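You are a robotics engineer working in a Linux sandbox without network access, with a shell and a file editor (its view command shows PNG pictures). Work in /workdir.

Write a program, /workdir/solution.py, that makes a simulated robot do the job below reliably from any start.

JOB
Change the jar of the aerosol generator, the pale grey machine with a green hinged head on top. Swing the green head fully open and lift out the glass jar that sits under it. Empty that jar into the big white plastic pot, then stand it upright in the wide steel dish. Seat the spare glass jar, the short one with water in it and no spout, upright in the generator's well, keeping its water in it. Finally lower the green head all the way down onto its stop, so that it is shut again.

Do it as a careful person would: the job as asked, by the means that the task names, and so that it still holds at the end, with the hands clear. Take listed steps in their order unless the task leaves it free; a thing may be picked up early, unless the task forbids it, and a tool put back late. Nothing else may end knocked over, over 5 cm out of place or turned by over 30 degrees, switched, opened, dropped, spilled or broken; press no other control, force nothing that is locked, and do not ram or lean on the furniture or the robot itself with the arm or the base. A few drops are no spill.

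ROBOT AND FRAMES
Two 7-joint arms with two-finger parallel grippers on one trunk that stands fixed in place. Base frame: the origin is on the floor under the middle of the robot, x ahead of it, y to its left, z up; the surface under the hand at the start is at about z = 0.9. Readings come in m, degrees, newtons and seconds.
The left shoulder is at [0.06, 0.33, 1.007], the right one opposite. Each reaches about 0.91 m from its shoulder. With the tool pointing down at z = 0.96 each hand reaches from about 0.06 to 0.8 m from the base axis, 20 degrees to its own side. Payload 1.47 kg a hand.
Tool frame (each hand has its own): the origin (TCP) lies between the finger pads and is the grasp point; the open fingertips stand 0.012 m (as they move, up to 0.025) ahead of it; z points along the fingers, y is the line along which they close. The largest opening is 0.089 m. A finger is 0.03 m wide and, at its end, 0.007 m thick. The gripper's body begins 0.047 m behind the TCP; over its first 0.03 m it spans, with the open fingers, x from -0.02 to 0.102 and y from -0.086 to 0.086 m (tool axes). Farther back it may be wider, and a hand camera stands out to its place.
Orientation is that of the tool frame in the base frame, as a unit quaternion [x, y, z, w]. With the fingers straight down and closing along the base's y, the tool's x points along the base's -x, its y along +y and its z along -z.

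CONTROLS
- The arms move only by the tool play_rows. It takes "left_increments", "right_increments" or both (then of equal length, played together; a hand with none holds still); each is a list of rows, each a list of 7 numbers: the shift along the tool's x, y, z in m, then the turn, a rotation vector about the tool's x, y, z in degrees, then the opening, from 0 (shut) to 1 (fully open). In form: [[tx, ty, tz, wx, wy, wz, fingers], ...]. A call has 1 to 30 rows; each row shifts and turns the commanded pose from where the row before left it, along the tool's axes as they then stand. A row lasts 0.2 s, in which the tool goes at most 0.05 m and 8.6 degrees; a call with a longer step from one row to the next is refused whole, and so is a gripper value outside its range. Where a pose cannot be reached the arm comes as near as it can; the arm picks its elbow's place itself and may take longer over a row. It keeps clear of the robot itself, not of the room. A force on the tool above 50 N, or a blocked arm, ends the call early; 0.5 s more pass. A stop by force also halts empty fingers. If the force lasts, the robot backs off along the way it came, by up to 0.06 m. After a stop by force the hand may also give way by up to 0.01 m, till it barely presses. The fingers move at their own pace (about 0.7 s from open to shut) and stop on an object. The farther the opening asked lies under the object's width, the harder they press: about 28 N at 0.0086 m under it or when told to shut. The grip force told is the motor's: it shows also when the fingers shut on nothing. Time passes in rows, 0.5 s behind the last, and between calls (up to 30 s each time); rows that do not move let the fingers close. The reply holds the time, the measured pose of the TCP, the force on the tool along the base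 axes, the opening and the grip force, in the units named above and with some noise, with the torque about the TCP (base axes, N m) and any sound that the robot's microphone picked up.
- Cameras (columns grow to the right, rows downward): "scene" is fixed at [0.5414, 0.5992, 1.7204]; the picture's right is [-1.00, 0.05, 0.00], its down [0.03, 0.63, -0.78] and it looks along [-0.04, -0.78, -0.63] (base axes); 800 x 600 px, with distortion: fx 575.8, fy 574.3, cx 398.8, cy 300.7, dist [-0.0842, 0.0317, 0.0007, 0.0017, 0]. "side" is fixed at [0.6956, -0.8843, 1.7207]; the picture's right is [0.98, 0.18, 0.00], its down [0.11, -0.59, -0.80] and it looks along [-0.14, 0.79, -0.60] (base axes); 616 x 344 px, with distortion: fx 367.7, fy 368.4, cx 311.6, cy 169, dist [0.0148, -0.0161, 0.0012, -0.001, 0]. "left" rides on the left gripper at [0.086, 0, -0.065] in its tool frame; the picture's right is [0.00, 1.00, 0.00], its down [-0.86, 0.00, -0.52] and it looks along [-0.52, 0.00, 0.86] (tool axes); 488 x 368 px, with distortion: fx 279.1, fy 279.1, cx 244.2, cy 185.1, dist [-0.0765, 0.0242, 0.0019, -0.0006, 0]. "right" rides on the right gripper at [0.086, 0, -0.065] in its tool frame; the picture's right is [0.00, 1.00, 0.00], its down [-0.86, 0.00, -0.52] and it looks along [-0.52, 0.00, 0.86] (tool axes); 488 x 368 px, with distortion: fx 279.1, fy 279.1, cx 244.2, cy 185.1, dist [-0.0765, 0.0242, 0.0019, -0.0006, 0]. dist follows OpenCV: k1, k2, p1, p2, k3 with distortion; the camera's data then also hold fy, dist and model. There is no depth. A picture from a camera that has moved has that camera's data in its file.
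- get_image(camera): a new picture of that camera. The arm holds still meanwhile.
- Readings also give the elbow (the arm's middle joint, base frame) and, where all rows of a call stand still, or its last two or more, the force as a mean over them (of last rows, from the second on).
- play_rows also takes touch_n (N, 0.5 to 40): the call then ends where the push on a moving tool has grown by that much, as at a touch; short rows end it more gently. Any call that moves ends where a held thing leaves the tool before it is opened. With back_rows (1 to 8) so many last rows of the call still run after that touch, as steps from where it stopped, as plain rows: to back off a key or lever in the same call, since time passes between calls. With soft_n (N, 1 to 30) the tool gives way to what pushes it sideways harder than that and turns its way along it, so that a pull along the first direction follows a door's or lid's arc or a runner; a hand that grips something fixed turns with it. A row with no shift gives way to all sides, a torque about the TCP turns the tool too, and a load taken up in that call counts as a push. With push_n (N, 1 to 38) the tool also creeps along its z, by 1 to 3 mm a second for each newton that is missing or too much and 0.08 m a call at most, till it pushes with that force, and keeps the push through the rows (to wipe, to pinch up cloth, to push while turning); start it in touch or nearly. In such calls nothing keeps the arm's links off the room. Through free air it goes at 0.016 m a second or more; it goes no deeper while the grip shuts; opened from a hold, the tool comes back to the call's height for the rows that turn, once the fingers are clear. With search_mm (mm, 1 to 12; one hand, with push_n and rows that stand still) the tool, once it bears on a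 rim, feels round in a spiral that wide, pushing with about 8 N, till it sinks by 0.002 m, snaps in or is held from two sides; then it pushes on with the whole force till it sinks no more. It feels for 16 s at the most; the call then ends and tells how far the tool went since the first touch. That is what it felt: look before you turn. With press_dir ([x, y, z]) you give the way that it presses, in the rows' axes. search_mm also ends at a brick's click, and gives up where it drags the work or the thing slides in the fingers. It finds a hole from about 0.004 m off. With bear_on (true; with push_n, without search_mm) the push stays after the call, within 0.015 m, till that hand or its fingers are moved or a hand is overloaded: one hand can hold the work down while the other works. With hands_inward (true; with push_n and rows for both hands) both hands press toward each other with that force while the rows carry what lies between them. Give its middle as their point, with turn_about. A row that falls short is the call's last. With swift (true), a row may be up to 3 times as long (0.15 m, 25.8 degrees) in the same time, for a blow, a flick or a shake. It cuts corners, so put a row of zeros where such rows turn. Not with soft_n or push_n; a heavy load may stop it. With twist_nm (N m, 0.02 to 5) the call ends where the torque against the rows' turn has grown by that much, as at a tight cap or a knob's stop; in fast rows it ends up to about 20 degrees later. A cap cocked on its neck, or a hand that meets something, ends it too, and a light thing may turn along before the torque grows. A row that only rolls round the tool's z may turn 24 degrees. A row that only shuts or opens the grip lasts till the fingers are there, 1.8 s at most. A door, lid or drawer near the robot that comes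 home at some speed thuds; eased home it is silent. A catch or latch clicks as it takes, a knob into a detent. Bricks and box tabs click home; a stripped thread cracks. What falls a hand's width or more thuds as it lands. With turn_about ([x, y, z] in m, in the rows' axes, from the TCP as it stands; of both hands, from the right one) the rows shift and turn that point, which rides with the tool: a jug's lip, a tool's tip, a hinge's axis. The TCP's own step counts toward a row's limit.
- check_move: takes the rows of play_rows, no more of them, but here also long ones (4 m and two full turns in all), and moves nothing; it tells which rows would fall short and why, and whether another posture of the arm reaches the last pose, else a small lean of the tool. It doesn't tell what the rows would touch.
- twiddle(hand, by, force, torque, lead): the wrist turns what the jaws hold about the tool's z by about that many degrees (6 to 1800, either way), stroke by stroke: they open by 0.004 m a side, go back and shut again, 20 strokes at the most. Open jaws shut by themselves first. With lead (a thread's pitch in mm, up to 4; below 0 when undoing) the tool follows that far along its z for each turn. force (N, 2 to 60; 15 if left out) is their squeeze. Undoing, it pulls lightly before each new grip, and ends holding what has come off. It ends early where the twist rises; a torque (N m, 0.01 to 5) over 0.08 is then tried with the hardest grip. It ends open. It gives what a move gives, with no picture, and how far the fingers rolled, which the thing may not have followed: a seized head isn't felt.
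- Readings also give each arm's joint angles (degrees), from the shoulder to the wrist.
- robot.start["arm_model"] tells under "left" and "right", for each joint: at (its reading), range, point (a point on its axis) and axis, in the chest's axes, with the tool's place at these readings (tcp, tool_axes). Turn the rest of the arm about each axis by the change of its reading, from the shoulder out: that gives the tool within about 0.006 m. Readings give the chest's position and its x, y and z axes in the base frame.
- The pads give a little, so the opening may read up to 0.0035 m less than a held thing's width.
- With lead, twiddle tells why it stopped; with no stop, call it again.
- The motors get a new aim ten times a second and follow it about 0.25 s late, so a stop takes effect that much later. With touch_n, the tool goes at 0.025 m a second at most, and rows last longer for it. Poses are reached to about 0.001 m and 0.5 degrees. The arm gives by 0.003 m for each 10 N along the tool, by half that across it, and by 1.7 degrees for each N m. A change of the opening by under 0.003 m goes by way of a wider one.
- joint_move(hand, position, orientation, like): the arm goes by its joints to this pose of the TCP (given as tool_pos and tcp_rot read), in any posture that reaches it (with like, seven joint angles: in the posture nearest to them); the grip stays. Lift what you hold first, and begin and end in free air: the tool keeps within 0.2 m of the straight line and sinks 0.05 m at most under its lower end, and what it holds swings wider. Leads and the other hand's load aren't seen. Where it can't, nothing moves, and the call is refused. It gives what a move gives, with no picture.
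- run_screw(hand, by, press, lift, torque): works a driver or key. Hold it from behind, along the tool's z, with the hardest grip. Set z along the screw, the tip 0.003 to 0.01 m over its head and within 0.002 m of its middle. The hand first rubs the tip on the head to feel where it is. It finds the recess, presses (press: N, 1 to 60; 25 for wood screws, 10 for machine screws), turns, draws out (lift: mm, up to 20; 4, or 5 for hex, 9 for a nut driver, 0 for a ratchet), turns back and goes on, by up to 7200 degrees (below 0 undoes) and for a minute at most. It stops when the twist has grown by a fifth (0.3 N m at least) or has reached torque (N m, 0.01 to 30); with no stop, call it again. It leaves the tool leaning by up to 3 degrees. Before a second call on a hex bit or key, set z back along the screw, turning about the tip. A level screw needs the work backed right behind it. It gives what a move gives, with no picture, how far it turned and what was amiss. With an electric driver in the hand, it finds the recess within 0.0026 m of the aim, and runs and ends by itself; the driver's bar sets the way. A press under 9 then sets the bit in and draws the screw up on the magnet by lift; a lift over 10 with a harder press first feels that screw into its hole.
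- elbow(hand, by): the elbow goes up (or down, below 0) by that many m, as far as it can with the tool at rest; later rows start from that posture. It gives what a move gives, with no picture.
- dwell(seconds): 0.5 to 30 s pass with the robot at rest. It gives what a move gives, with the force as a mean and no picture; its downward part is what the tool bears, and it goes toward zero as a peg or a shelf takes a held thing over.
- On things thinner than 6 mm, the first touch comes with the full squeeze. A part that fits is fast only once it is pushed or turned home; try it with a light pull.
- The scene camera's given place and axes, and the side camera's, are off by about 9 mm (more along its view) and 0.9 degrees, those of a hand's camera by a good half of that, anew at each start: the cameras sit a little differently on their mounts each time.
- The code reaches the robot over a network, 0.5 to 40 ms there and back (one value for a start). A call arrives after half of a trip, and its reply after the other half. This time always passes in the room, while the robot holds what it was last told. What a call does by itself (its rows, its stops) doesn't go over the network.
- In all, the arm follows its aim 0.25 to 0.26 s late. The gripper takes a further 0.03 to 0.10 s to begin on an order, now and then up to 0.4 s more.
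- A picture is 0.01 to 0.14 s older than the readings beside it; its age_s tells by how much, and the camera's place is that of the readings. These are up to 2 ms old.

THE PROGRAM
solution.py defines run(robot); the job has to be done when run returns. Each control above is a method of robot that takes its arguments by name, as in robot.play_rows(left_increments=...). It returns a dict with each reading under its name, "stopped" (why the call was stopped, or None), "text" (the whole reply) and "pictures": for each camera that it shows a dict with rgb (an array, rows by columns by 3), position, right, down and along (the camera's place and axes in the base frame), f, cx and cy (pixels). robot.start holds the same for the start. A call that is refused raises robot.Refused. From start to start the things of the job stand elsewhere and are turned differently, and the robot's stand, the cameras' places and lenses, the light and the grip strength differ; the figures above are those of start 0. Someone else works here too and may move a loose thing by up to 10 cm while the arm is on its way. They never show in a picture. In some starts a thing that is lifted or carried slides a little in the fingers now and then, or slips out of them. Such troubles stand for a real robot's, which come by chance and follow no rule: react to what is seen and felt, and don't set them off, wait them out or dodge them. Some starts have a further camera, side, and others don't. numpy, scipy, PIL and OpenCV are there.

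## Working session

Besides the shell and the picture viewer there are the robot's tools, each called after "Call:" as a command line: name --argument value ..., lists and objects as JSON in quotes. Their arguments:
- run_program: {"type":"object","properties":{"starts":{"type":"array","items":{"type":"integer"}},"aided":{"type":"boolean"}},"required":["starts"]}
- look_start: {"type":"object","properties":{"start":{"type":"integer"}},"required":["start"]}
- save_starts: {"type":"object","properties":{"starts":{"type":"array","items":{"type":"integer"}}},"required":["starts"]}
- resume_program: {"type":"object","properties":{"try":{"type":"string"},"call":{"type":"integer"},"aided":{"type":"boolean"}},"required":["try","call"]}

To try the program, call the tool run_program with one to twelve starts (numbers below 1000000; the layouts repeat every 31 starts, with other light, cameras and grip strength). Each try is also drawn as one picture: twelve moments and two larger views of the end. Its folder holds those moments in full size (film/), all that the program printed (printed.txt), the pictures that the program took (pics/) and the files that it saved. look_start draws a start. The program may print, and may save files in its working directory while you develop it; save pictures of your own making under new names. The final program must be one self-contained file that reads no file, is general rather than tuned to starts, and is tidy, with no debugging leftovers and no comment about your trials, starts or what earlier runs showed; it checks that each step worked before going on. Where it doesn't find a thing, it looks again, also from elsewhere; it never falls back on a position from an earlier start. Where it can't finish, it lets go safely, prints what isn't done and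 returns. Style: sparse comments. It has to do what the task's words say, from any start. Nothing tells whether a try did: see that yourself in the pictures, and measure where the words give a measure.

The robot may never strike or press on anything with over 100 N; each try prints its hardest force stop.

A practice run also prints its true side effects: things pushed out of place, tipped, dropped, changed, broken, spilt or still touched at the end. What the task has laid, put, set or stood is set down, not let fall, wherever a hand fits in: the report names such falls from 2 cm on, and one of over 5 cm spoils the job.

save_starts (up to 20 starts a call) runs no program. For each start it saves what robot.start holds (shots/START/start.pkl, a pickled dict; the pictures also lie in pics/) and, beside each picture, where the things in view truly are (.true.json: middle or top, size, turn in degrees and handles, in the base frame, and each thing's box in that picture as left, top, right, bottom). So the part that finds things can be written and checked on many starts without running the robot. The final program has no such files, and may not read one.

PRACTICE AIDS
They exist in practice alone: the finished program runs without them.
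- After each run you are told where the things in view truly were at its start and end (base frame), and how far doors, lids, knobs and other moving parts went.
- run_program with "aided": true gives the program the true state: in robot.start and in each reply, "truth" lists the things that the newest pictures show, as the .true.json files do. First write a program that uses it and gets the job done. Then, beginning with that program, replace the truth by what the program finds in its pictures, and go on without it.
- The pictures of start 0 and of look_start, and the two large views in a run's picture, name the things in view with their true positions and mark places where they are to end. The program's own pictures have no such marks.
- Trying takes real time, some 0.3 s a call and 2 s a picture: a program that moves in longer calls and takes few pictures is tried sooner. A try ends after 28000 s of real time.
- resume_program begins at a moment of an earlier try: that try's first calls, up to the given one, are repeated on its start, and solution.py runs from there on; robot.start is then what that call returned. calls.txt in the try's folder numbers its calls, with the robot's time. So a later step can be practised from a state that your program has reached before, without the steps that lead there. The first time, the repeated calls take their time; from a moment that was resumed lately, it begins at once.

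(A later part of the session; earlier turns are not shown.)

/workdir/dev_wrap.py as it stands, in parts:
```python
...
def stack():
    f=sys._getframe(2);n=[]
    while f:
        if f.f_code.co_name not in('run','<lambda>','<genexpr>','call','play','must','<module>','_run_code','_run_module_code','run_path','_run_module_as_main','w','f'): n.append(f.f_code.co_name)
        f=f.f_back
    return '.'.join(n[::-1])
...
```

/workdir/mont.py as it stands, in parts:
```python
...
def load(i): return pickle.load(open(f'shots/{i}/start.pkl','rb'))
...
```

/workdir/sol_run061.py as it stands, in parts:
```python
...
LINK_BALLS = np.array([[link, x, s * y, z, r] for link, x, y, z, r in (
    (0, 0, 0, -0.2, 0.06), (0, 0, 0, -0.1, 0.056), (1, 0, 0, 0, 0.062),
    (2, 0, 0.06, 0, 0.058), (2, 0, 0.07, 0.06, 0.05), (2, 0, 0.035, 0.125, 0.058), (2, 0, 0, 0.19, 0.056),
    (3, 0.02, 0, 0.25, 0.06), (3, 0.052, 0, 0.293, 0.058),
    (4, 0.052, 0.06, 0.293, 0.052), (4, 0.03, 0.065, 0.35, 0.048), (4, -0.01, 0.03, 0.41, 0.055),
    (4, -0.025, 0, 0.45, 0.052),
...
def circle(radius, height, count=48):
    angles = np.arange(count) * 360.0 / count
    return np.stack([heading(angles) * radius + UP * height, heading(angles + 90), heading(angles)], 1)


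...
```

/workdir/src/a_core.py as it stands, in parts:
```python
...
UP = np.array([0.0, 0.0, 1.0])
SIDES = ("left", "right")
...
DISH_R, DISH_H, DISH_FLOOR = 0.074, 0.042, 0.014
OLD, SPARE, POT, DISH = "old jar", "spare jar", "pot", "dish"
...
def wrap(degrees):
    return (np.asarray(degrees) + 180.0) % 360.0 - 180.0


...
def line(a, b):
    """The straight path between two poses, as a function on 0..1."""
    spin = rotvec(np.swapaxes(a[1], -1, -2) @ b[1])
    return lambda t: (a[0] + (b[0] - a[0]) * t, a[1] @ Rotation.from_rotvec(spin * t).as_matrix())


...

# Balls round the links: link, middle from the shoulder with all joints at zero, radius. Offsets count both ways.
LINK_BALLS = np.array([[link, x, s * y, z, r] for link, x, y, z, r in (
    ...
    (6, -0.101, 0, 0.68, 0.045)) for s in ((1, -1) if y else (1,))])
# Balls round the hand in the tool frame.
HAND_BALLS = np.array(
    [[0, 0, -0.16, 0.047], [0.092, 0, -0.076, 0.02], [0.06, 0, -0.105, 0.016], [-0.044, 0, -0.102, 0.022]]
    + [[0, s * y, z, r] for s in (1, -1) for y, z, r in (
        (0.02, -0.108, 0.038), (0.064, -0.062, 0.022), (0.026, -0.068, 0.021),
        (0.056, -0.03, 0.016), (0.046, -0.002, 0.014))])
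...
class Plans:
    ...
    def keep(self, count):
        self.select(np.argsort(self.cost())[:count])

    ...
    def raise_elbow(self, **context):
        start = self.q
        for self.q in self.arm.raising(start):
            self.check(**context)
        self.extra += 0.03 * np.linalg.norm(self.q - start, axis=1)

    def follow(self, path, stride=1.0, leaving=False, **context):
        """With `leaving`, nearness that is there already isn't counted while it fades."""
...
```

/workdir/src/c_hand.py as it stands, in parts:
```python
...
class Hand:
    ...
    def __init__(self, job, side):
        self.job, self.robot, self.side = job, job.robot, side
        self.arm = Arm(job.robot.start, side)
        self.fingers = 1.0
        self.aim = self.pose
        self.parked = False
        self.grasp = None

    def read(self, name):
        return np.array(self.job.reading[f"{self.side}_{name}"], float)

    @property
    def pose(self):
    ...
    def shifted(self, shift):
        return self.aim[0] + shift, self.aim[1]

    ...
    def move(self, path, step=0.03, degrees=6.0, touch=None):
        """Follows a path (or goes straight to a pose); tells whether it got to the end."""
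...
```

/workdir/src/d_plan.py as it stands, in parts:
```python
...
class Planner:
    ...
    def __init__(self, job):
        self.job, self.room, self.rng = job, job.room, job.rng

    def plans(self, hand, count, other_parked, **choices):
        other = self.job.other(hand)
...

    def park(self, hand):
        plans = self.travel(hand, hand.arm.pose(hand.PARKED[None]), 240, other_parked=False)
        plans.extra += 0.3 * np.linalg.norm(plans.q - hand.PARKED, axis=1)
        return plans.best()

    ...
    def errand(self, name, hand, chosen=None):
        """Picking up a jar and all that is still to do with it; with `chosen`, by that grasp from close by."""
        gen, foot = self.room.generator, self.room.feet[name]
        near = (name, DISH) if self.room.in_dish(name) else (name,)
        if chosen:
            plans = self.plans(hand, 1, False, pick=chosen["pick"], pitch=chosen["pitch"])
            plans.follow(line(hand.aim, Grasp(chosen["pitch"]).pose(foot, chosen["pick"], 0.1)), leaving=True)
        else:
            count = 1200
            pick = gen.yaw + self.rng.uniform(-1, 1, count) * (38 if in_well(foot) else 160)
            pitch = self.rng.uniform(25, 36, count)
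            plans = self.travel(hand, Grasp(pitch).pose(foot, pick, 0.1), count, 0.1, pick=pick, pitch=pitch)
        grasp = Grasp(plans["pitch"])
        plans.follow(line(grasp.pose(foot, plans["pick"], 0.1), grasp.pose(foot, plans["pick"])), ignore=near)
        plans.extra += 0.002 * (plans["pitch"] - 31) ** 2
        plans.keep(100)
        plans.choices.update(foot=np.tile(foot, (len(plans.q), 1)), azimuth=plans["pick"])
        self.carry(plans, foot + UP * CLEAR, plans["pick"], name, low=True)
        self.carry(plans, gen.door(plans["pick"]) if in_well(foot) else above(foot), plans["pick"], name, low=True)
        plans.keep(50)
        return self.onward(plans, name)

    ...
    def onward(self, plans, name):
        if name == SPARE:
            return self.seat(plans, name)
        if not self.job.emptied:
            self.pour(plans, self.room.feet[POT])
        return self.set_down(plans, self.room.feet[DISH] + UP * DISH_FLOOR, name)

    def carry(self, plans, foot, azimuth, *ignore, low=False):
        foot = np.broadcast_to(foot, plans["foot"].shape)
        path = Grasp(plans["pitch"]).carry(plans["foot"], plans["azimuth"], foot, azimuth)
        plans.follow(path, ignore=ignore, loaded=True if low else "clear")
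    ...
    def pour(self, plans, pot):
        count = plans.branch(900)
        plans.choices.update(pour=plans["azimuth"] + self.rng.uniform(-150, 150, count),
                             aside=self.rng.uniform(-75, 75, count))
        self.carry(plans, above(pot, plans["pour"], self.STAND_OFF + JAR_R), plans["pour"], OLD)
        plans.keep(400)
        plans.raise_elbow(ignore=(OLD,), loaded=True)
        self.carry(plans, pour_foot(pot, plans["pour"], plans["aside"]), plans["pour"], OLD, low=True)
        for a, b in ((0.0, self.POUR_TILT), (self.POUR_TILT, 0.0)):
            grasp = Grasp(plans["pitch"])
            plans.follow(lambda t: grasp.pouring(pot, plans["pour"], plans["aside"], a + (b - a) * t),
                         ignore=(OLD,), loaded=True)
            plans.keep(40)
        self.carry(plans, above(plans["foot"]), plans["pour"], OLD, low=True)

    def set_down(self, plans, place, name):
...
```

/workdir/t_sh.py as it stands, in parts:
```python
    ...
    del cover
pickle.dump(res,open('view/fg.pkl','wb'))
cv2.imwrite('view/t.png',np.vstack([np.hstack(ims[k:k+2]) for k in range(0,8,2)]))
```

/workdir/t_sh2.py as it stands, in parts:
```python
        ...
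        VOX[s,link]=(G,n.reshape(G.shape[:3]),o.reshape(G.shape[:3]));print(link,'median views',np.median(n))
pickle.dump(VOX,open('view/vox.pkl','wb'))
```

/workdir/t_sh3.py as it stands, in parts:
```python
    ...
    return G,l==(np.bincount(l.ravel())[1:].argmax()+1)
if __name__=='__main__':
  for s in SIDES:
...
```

View /workdir/view/t.png

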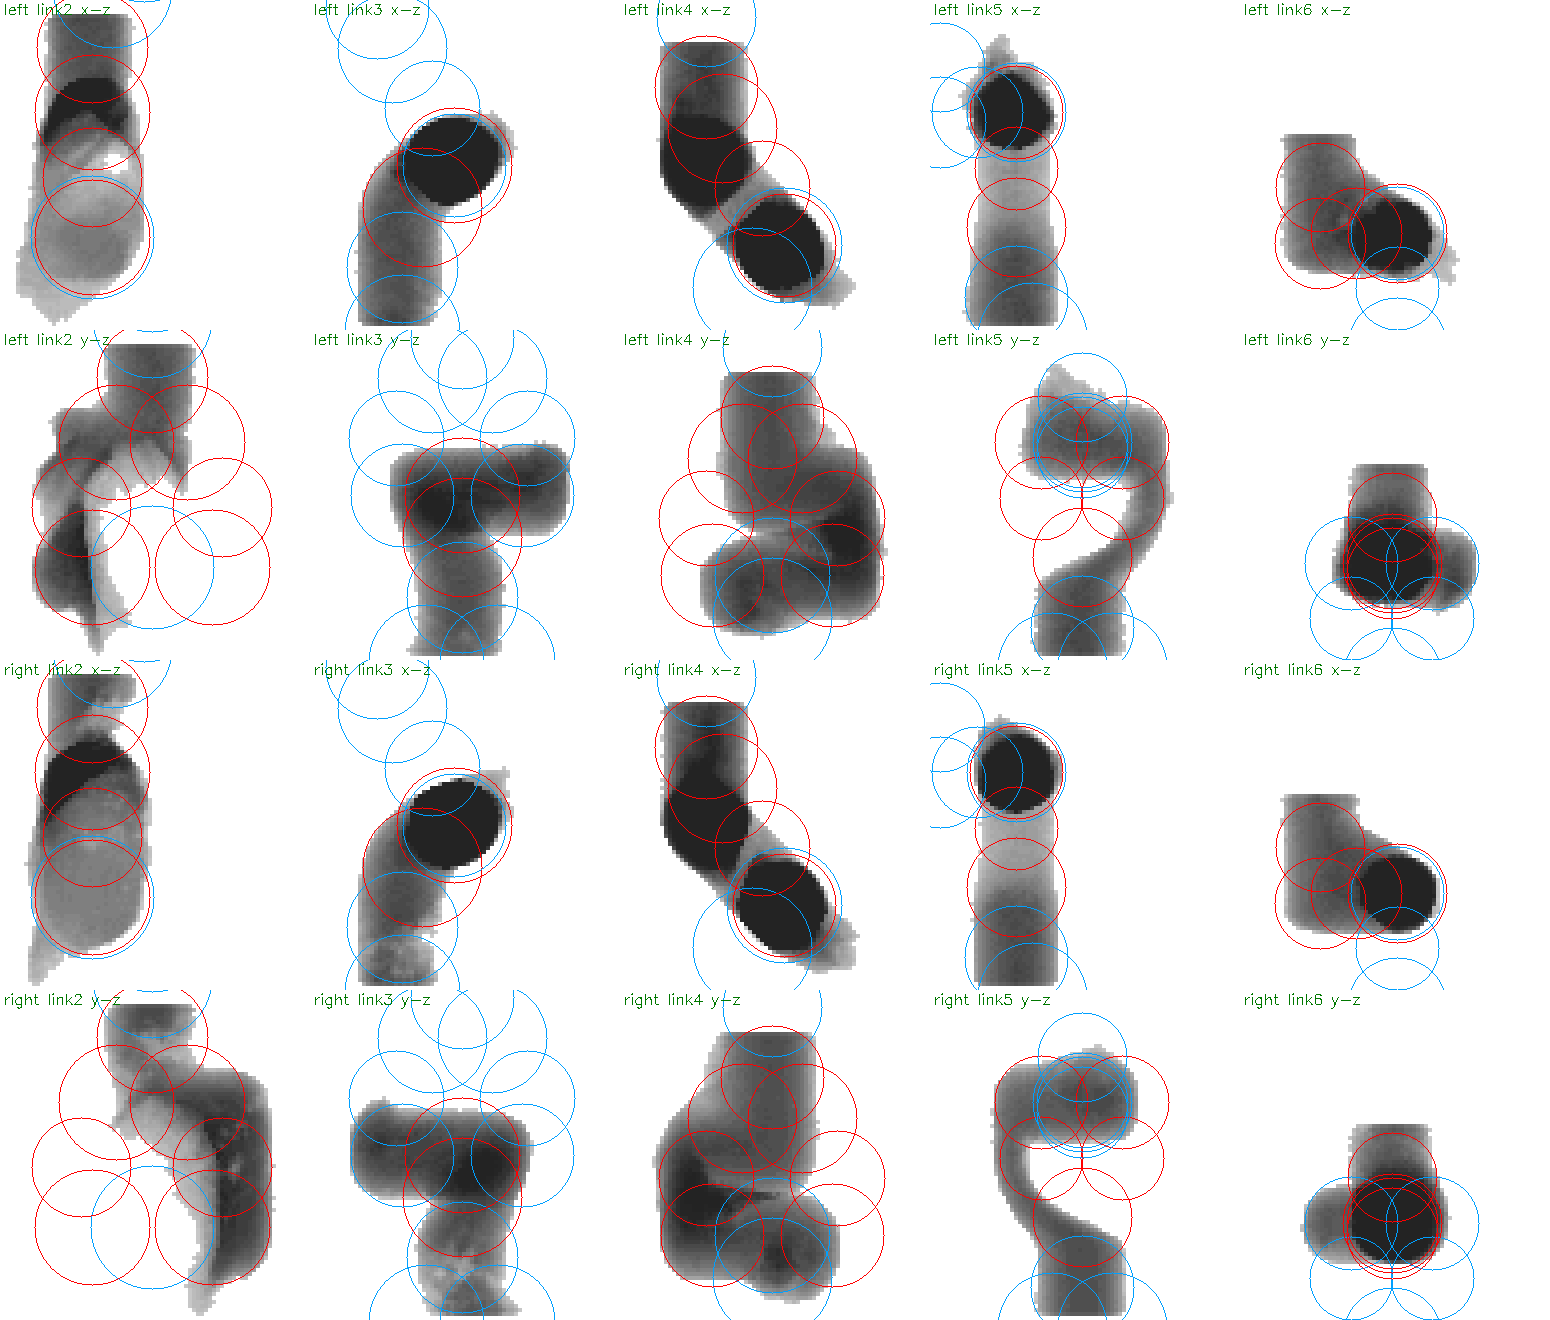

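```bash
cd /workdir && cat > t_sh4.py <<'E'
from hz import *
from scipy.spatial import ConvexHull
VOX=pickle.load(open('view/vox.pkl','rb'))
def solid(link):
    G,n,o=VOX['right',link];_,nl,ol=VOX['left',link]
    # y runs -0.15..0.146: index i mirrors to 75-i
    n=n+np.roll(nl[:,::-1],1,1);o=o+np.roll(ol[:,::-1],1,1)
    m=(o<=np.maximum(1,.07*n))&(n>=8);m=ndimage.binary_opening(ndimage.binary_closing(m),iterations=2);l,c=ndimage.label(m)
    return G,l==(np.bincount(l.ravel())[1:].argmax()+1)
OWN={2:lambda P:(P[:,2]<.2)&(P[:,2]>-.06)&(abs(P[:,0])<.062)&((P[:,2]>0)|(np.hypot(P[:,0],P[:,2])<.062)),3:lambda P:(P[:,2]>.19)&(P[:,1]>-.045)&(np.hypot(P[:,0]-.052,P[:,2]-.293)<.056)|(P[:,2]>.19)&(P[:,2]<.293)&(P[:,0]<.052)&(P[:,1]>-.05),
     4:lambda P:(P[:,2]<.475)&((P[:,1]<-.04)&(np.hypot(P[:,0]-.052,P[:,2]-.293)<.054)|(P[:,2]>.293)&(P[:,0]<.052)&(P[:,1]<-.04)|(P[:,2]>.33)&(P[:,0]<.025)),5:lambda P:(P[:,2]>.465)&(P[:,2]<.68)&(P[:,0]>-.07)&((P[:,2]<.56)|(P[:,1]<-.04)),6:lambda P:(P[:,1]>-.045)&(P[:,0]<.02)&(P[:,2]<.72)}
def pts(link):
    G,m=solid(link);P=G[m];return P[OWN[link](P)]
def report(B,out=None):
    rows=[[],[],[]]
    for link in(2,3,4,5,6):
        P=pts(link);b=B[abs(B[:,0]-link)<=1] if link not in(3,5) else B[B[:,0]==link];b=B[B[:,0]==link]
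        # neighbours count where they share the joint's axis
        nb=np.array([x for x in B if abs(x[0]-link)==1 and (np.hypot(x[1]-AX[max(link,int(x[0]))][0],x[2]) <.002 if max(link,x[0]) in(3,5) else np.hypot(x[1]-AX[max(link,int(x[0]))][0],x[3]-AX[max(link,int(x[0]))][1])<.002)]).reshape(-1,5);b=np.r_[b,nb]
        d=(np.linalg.norm(P[:,None]-b[:,1:4],axis=2)-b[:,4]).min(1);k=d.argmax()
        print('link',link,'balls',(B[:,0]==link).sum(),'uncovered max %.0f mm at'%(d[k]*1e3),P[k].round(3),'share>5mm %.1f%%'%(100*(d>.005).mean()))
        G=VOX['right',link][0];lo=G[0,0,0]
        for r,(a,c) in enumerate(((0,2),(1,2),(0,1))):
            im=np.full((330,310,3),255,np.uint8)
            for p,dd in sorted(zip(P.tolist(),d),key=lambda t:t[1]): cv2.circle(im,(int((p[a]-lo[a])*1e3),int((p[c]-lo[c])*1e3)),3,(170,170,170) if dd<.003 else (0,200,255) if dd<.01 else (0,0,255),-1)
            for x in b: cv2.circle(im,(int((x[1+a]-lo[a])*1e3),int((x[1+c]-lo[c])*1e3)),int(x[4]*1e3),(200,0,0) if x[0]==link else (0,160,0),1)
            im=np.ascontiguousarray(im[::-1]);cv2.putText(im,'link%d %s-%s from %.2f,%.2f'%(link,'xyz'[a],'xyz'[c],lo[a],lo[c]),(3,14),0,.5,(0,120,0),1);rows[r].append(im)
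    cv2.imwrite('view/t.png',np.vstack([np.hstack(r) for r in rows]))
AX={2:(0,0),3:(0,0),4:(.052,.293),5:(-.025,0),6:(-.025,.635),7:(-.101,0)}
if __name__=='__main__': report(LINK_BALLS)
E
python t_sh4.py
```

```text
link 2 balls 7 uncovered max 22 mm at [-0.026  0.11   0.118] share>5mm 5.9%
link 3 balls 2 uncovered max 13 mm at [-0.014  0.054  0.286] share>5mm 0.5%
link 4 balls 7 uncovered max 40 mm at [-0.054 -0.09   0.35 ] share>5mm 18.7%
link 5 balls 5 uncovered max 19 mm at [-0.042 -0.066  0.528] share>5mm 8.0%
link 6 balls 4 uncovered max 13 mm at [-0.052  0.03   0.688] share>5mm 1.3%
```

View /workdir/view/t.png

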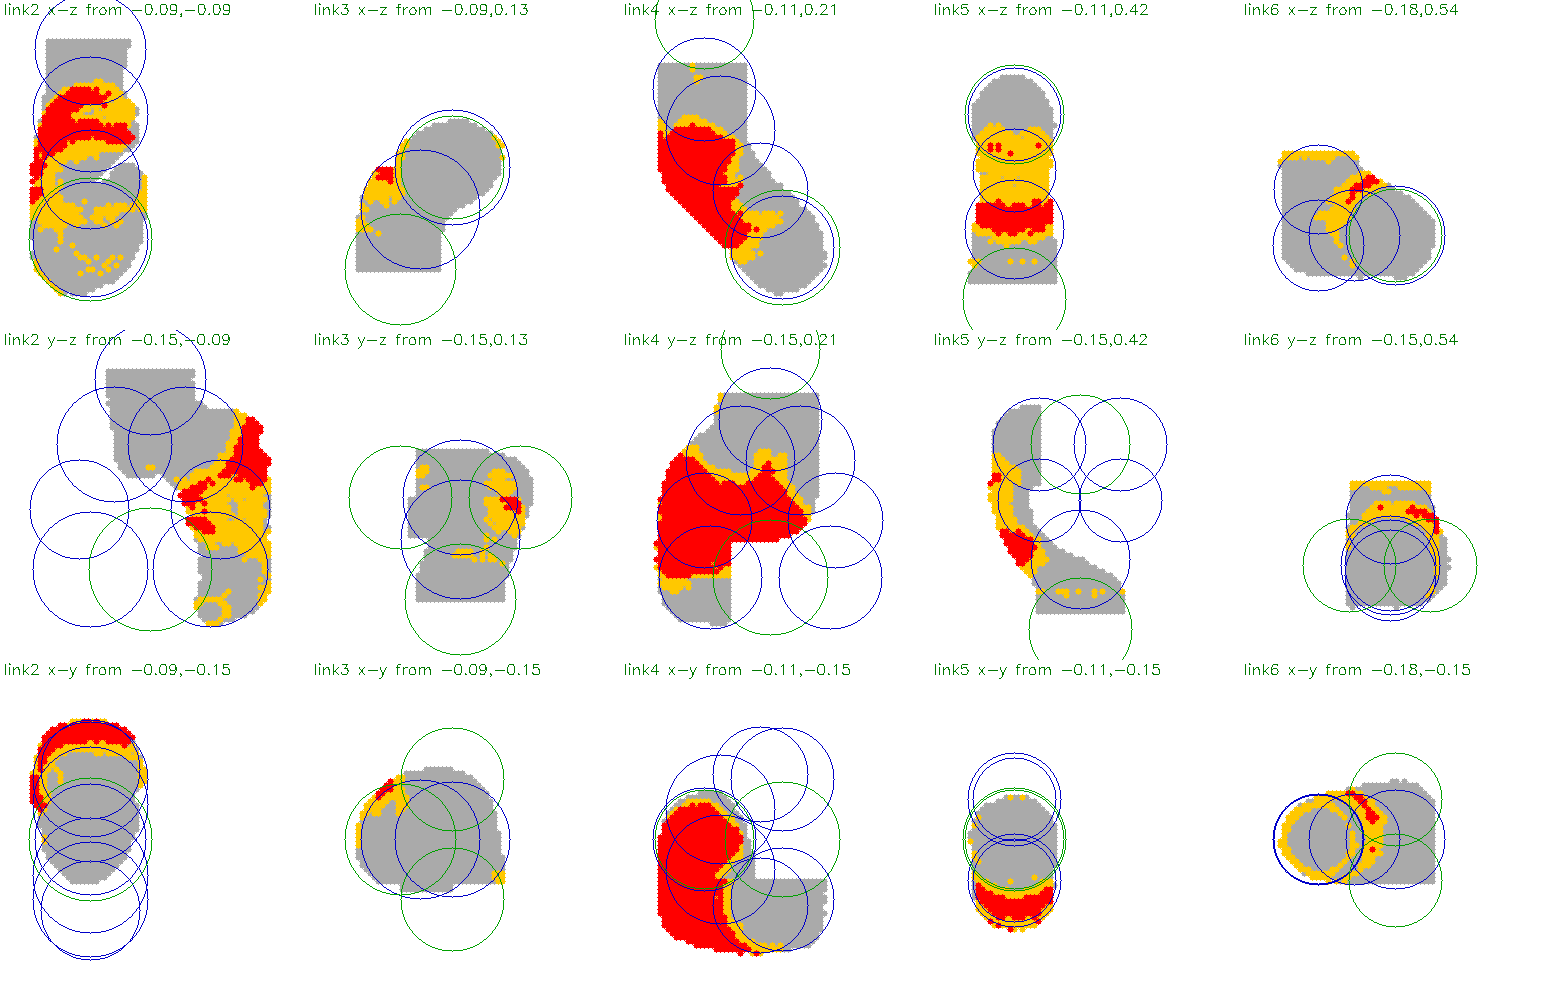

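```bash
cd /workdir; grep -n "LINK_BALLS\|\.balls(\|\.radii\|\.link" src/*.py | cut -c1-170; cat > t_sh5.py <<'E'
from t_sh4 import *
from scipy.optimize import minimize
B=np.array([(1,0,0,0,.062),
(2,0,.068,0,.062),(2,0,.075,.055,.055),(2,0,.068,.11,.058),(2,0,.015,.13,.06),(2,0,0,.19,.054),
(3,.012,.005,.255,.058),(3,.045,.018,.293,.058),(3,.052,-.015,.293,.054),
(4,.052,-.066,.293,.054),(4,.012,-.07,.333,.054),(4,-.025,-.06,.372,.056),(4,-.025,-.008,.38,.058),(4,-.025,-.005,.44,.054),
(5,-.025,0,.495,.052),(5,-.025,-.042,.535,.044),(5,-.025,-.05,.585,.044),(5,-.025,-.046,.635,.047),
(6,-.025,.012,.635,.05),(6,-.065,.005,.645,.05),(6,-.101,0,.625,.046),(6,-.101,0,.68,.045)])
report(B)
rng=np.random.default_rng(0);U=rng.normal(size=(600,3));U/=np.linalg.norm(U,axis=1)[:,None]
for link in(2,3,4,5,6):
    G,m=solid(link);P=G[m];H=ConvexHull(pts(link));b=B[B[:,0]==link]
    from scipy.spatial import cKDTree
    T=cKDTree(P);print(link,'overshoot per ball',[int(1e3*T.query(x[1:4]+U*x[4])[0].max()) for x in b])
E
python t_sh5.py
```

```text
src/a_core.py:178:LINK_BALLS = np.array([[link, x, s * y, z, r] for link, x, y, z, r in (
src/a_core.py:212:        self.link = np.r_[LINK_BALLS[:, 0].astype(int), [7] * len(HAND_BALLS)]
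src/a_core.py:213:        self.radii = np.r_[LINK_BALLS[:, 4], HAND_BALLS[:, 3]]
src/a_core.py:215:        links = LINK_BALLS[:, 0].astype(int)
src/a_core.py:216:        middles = LINK_BALLS[:, 1:4] + self.shoulder - shifts[0, links]
src/a_core.py:234:        return np.einsum("nbij,bj->nbi", rots[:, self.link], self.middles) + shifts[:, self.link]
src/a_core.py:390:        balls, radii, link = arm.balls(q), arm.radii, arm.link
src/a_core.py:395:        moving[len(arm.link):] = loaded == "clear"
src/b3_eyes.py:23:            view.mask_balls(hand.balls())
src/c_hand.py:41:        return np.c_[self.arm.balls((self.q if q is None else q)[None])[0], self.arm.radii]
src/d_plan.py:14:        others = np.r_[other.balls(other.PARKED if other_parked and not other.parked else None), MAST_BALLS]
link 2 balls 5 uncovered max 16 mm at [-0.058  0.038  0.074] share>5mm 0.4%
link 3 balls 3 uncovered max 7 mm at [-0.01   0.058  0.286] share>5mm 0.1%
link 4 balls 5 uncovered max 9 mm at [-0.042 -0.066  0.434] share>5mm 0.1%
link 5 balls 4 uncovered max 4 mm at [-0.062 -0.07   0.608] share>5mm 0.0%
link 6 balls 4 uncovered max 8 mm at [-0.092 -0.038  0.716] share>5mm 0.2%
2 overshoot per ball [58, 45, 36, 41, 21]
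3 overshoot per ball [22, 18, 16]
4 overshoot per ball [15, 21, 15, 16, 19]
5 overshoot per ball [31, 33, 34, 13]
6 overshoot per ball [14, 7, 17, 10]
```

View /workdir/view/t.png

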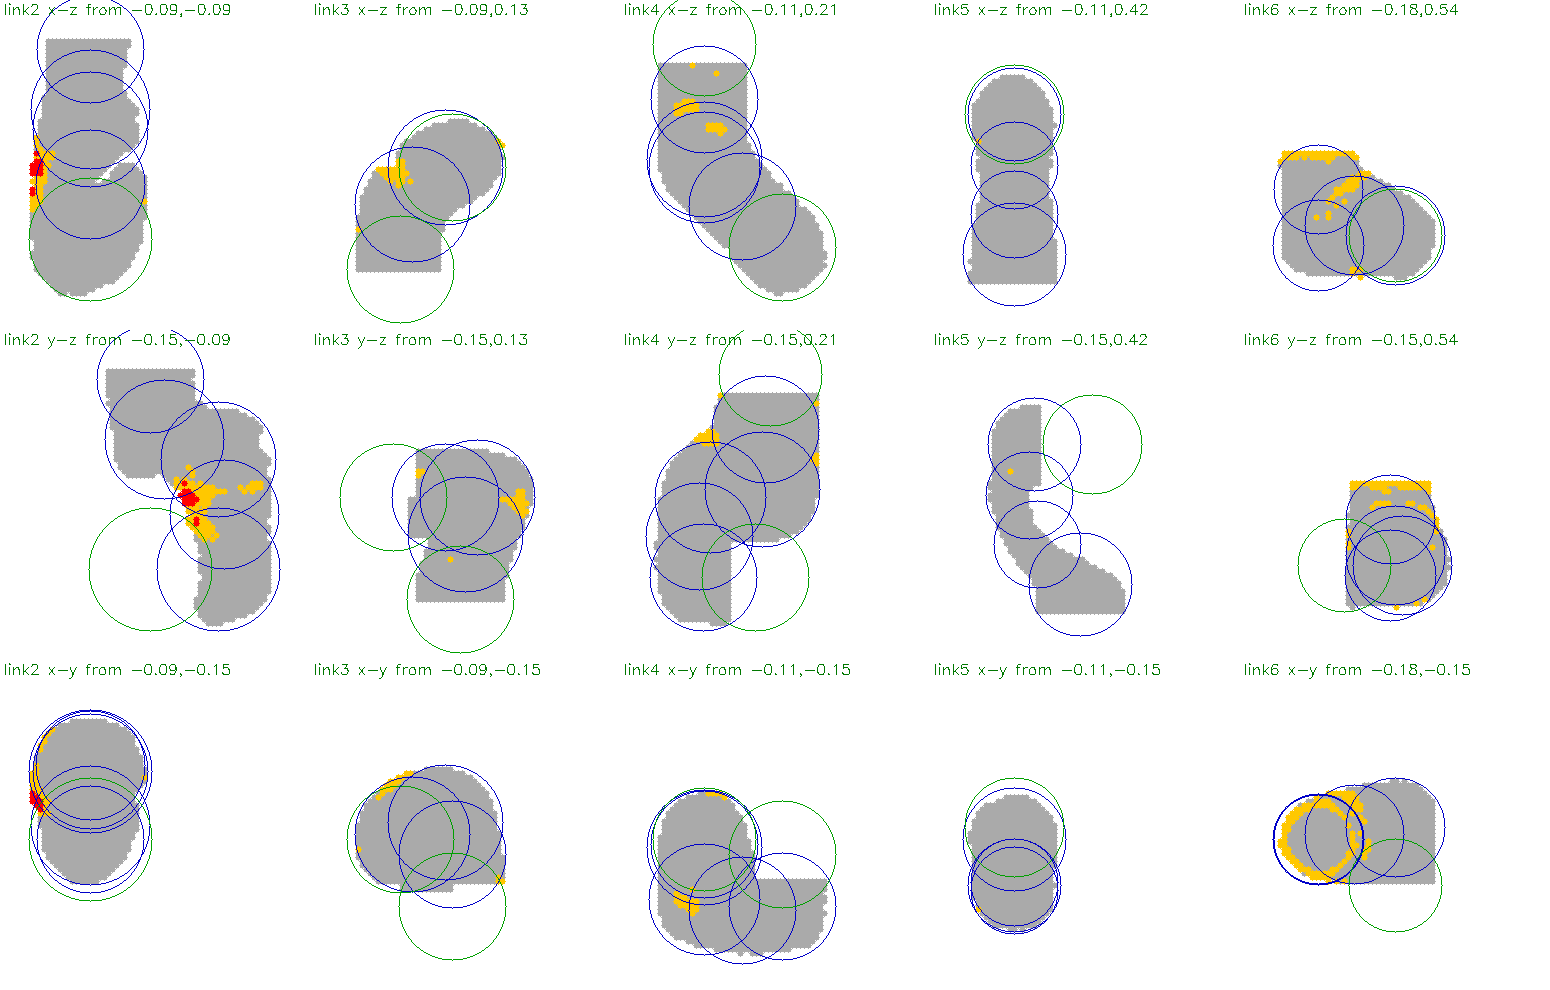

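```bash
cd /workdir && cp src/a_core.py view/a_core_old.py && python - <<'E'
def sub(f,a,b):
    s=open(f).read();assert s.count(a)==1,(f,a,s.count(a));open(f,'w').write(s.replace(a,b))
s=open('src/a_core.py').read()
a=s.index('# Balls round the links');b=s.index('# Balls round the hand')
sub('src/a_core.py',s[a:b],'''# Balls round the right arm's links (the left is its mirror image): link, middle from the shoulder with all
# joints at zero, radius.
LINK_BALLS = np.array([
    (0, 0, 0, -0.2, 0.06), (0, 0, 0, -0.1, 0.056), (1, 0, 0, 0, 0.062),
    (2, 0, 0.065, 0, 0.06), (2, 0, 0.07, 0.055, 0.057), (2, 0, 0.066, 0.11, 0.057), (2, 0, 0.015, 0.13, 0.06),
    (2, 0, 0, 0.19, 0.054),
    (3, 0.012, 0.005, 0.255, 0.058), (3, 0.045, 0.018, 0.293, 0.058), (3, 0.052, -0.015, 0.293, 0.054),
    (4, 0.052, -0.066, 0.293, 0.054), (4, 0.012, -0.07, 0.333, 0.054), (4, -0.025, -0.06, 0.372, 0.056),
    (4, -0.025, -0.008, 0.38, 0.058), (4, -0.025, -0.01, 0.44, 0.056),
    (5, -0.025, 0, 0.495, 0.052), (5, -0.025, -0.042, 0.535, 0.044), (5, -0.025, -0.05, 0.585, 0.044),
    (5, -0.025, -0.046, 0.635, 0.047),
    (6, -0.025, 0.012, 0.635, 0.05), (6, -0.065, 0.005, 0.645, 0.05), (6, -0.101, 0, 0.625, 0.046),
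    (6, -0.101, 0, 0.68, 0.045)])
''')
sub('src/a_core.py','''middles = LINK_BALLS[:, 1:4] + self.shoulder - shifts[0, links]''','''middles = LINK_BALLS[:, 1:4] * [1, 1 if side == "right" else -1, 1] + self.shoulder - shifts[0, links]''')
sub('src/d_plan.py','''job, job.room, job.rng
''','''job, job.room, job.rng
        self.best_pours = {}
''')
sub('src/d_plan.py','''    def park(self, hand):
''','''    def still_free(self, hand, goal, plan):
        """Follows a leg of a plan again, more finely and from the posture that the arm really has."""
        plans = self.plans(hand, 1, False)
        plans.follow(line(hand.aim, goal), 0.8, leaving=True)
        return plans.worst[0, 0] < np.clip(plan["worst"][0] + 0.15, 0.5, 1.0)

    def park(self, hand):
''')
sub('src/d_plan.py','''        if not self.job.emptied:
            self.pour(plans, self.room.feet[POT])
        return self.set_down(plans, self.room.feet[DISH] + UP * DISH_FLOOR, name)
''','''        if not self.job.emptied:
            self.pour(plans, self.room.feet[POT])
        plan = self.set_down(plans, self.room.feet[DISH] + UP * DISH_FLOOR, name)
        if "pour" in plan:
            self.best_pours[plans.arm] = plan["pour"], plan["aside"]
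        return plan
''')
sub('src/d_plan.py','''        plans.choices.update(pour=plans["azimuth"] + self.rng.uniform(-150, 150, count),
                             aside=self.rng.uniform(-75, 75, count))
''','''        ways = self.rng.uniform(-1, 1, (count, 2)) * [150, 75]
        if plans.arm in self.best_pours:
            # The free ways may be few, so some tries go round the best one found so far.
            ways[:30] = self.best_pours[plans.arm] + self.rng.normal(size=(30, 2)) * np.linspace(0, 10, 30)[:, None]
            ways[:30, 0] = wrap(ways[:30, 0] - plans["azimuth"][:30])
        plans.choices.update(pour=plans["azimuth"] + ways[:, 0].clip(-150, 150), aside=ways[:, 1].clip(-75, 75))
''')
sub('src/d_plan.py','plans.keep(40)\n','plans.keep(50)\n')
sub('src/c_hand.py','''        self.parked = False
        for name in ("via", "entry"):
            if not self.move((plan[name], plan[name + " axes"]), step=0.045, degrees=8.0):
                return False
            self.raise_elbow()
        return not plan["descent"] or self.move(self.shifted(-UP * plan["descent"]), touch=5)
''','''        def leg(goal, **options):
            return self.job.planner.still_free(self, goal, plan) and self.move(goal, **options)

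        self.parked = False
        for name in ("via", "entry"):
            if not leg((plan[name], plan[name + " axes"]), step=0.045, degrees=8.0):
                return False
            self.raise_elbow()
        return not plan["descent"] or leg(self.shifted(-UP * plan["descent"]), touch=5)
''')
E
cat > t_sh6.py <<'E'
from hz import *
F=pickle.load(open('view/fg.pkl','rb'));H=.003;lo=np.array([-.09,-.12,-.25]);hi=[.14,.12,.04]
G=np.stack(np.meshgrid(*[np.arange(a,b,H) for a,b in zip(lo,hi)],indexing='ij'),-1);P=G.reshape(-1,3).astype(np.float32);rows=[]
for s in SIDES:
    n=np.zeros(len(P));o=np.zeros(len(P))
    for e in F:
        if e['moving']!=s: continue
        p,r=e['pose'];K=e['lens']@e['rot'].T;im=P@(K@r).T.astype(np.float32)+(K@(p-e['eye'])).astype(np.float32)
        u=np.round(im[:,:2]/np.maximum(im[:,2:],1e-3)).astype(int);h,w=e['fg'].shape;ok=(u[:,0]>=0)&(u[:,0]<w)&(u[:,1]>=0)&(u[:,1]<h)
        u=u*ok[:,None];ok&=e['known'][u[:,1],u[:,0]];n+=ok;o+=ok&(e['fg'][u[:,1],u[:,0]]==0)
    Q=P[(o<=np.maximum(1,.12*n))&(n>=8)];b=np.r_[HAND_BALLS,[[0,0,-.2-.015,.045]]];d=(np.linalg.norm(Q[:,None]-b[:,:3],axis=2)-b[:,3]).min(1);print(s,d.max(),Q[d.argmax()]);ims=[]
    for a,c in((0,2),(1,2),(0,1)):
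        im=np.full((600,500,3),255,np.uint8)
        for p,dd in sorted(zip(Q.tolist(),d),key=lambda t:t[1]): cv2.circle(im,(int((p[a]-lo[a])*2e3),int((p[c]-lo[c])*2e3)),4,(170,170,170) if dd<.003 else (0,200,255) if dd<.008 else (0,0,255),-1)
        for x in b: cv2.circle(im,(int((x[a]-lo[a])*2e3),int((x[c]-lo[c])*2e3)),int(x[3]*2e3),(200,0,0),1)
        cv2.putText(im,'%s %s-%s from %.2f,%.2f'%(s,'xyz'[a],'xyz'[c],lo[a],lo[c]),(3,590),0,.5,(0,120,0),1);ims.append(im)
    rows.append(np.hstack(ims))
cv2.imwrite('view/t.png',np.vstack(rows))
E
python t_sh6.py; python t_1060.py
```

```text
left 0.03557915363317256 [-0.036  0.066 -0.244]
right 0.02102380380827203 [ 0.027  0.    -0.049]
right {'old jar': array([ 0.293 , -0.2847,  0.914 ]), 'pot': array([ 0.3132, -0.5922,  0.9   ]), 'dish': array([ 0.2923, -0.2855,  0.9   ]), 'spare jar': array([0.3047, 0.0227, 0.9   ])}
real 131 [-85.   8. 144. 115. -31. 122. 150.] [0. 0. 0.] gap 48 mm link 2 [ 0.125 -0.324  1.007] elbow [ 0.091 -0.328  1.303]
real 132 [-47.  32. 131.  91. -28. 104.  14.] [0. 0. 0.] gap 52 mm link 2 [ 0.108 -0.286  1.007] elbow [ 0.176 -0.396  1.273]
real 133 [-86.  18. 150.  93. -11.  98.  -2.] [0. 0. 0.] gap 48 mm link 2 [ 0.125 -0.325  1.007] elbow [ 0.09  -0.376  1.3  ]
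real 134 [-74.  67. 118. 132.  -6.  60. -63.] [0.58 0.   0.  ] gap 19 mm link 4 [ 0.212 -0.582  1.09 ] elbow [ 0.176 -0.568  1.144]
model via [-43.  35. 130.  91. -31. 106.  16.] [0. 0. 0.] gap 53 mm link 2 [ 0.104 -0.282  1.007] elbow [ 0.19  -0.395  1.267]
model raised [-95.  17. 157.  93.  -8.  97.  -4.] [0.  0.  0.3] gap 48 mm link 2 [ 0.125 -0.336  1.007] elbow [ 0.077 -0.371  1.301]
model 134 [-78.  59. 118. 133.   3.  60. -70.] [0. 0. 0.] gap 48 mm link 2 [ 0.124 -0.317  1.007] elbow [ 0.153 -0.556  1.178]
from real 133 [-73.  68. 118. 132.  -8.  60. -61.] [0.74 0.   0.  ] gap 11 mm link 4 [ 0.216 -0.581  1.084] elbow [ 0.18  -0.569  1.138]
from real 133 fine [-73.  69. 117. 132.  -9.  60. -61.] [0.81 0.   0.  ] gap 9 mm link 4 [ 0.217 -0.581  1.082] elbow [ 0.182 -0.569  1.136]
raise from real 132 [-89.  18. 152.  93. -10.  97.  -3.] [0.  0.  0.1] gap 48 mm link 2 [ 0.125 -0.329  1.007] elbow [ 0.085 -0.375  1.3  ]
```

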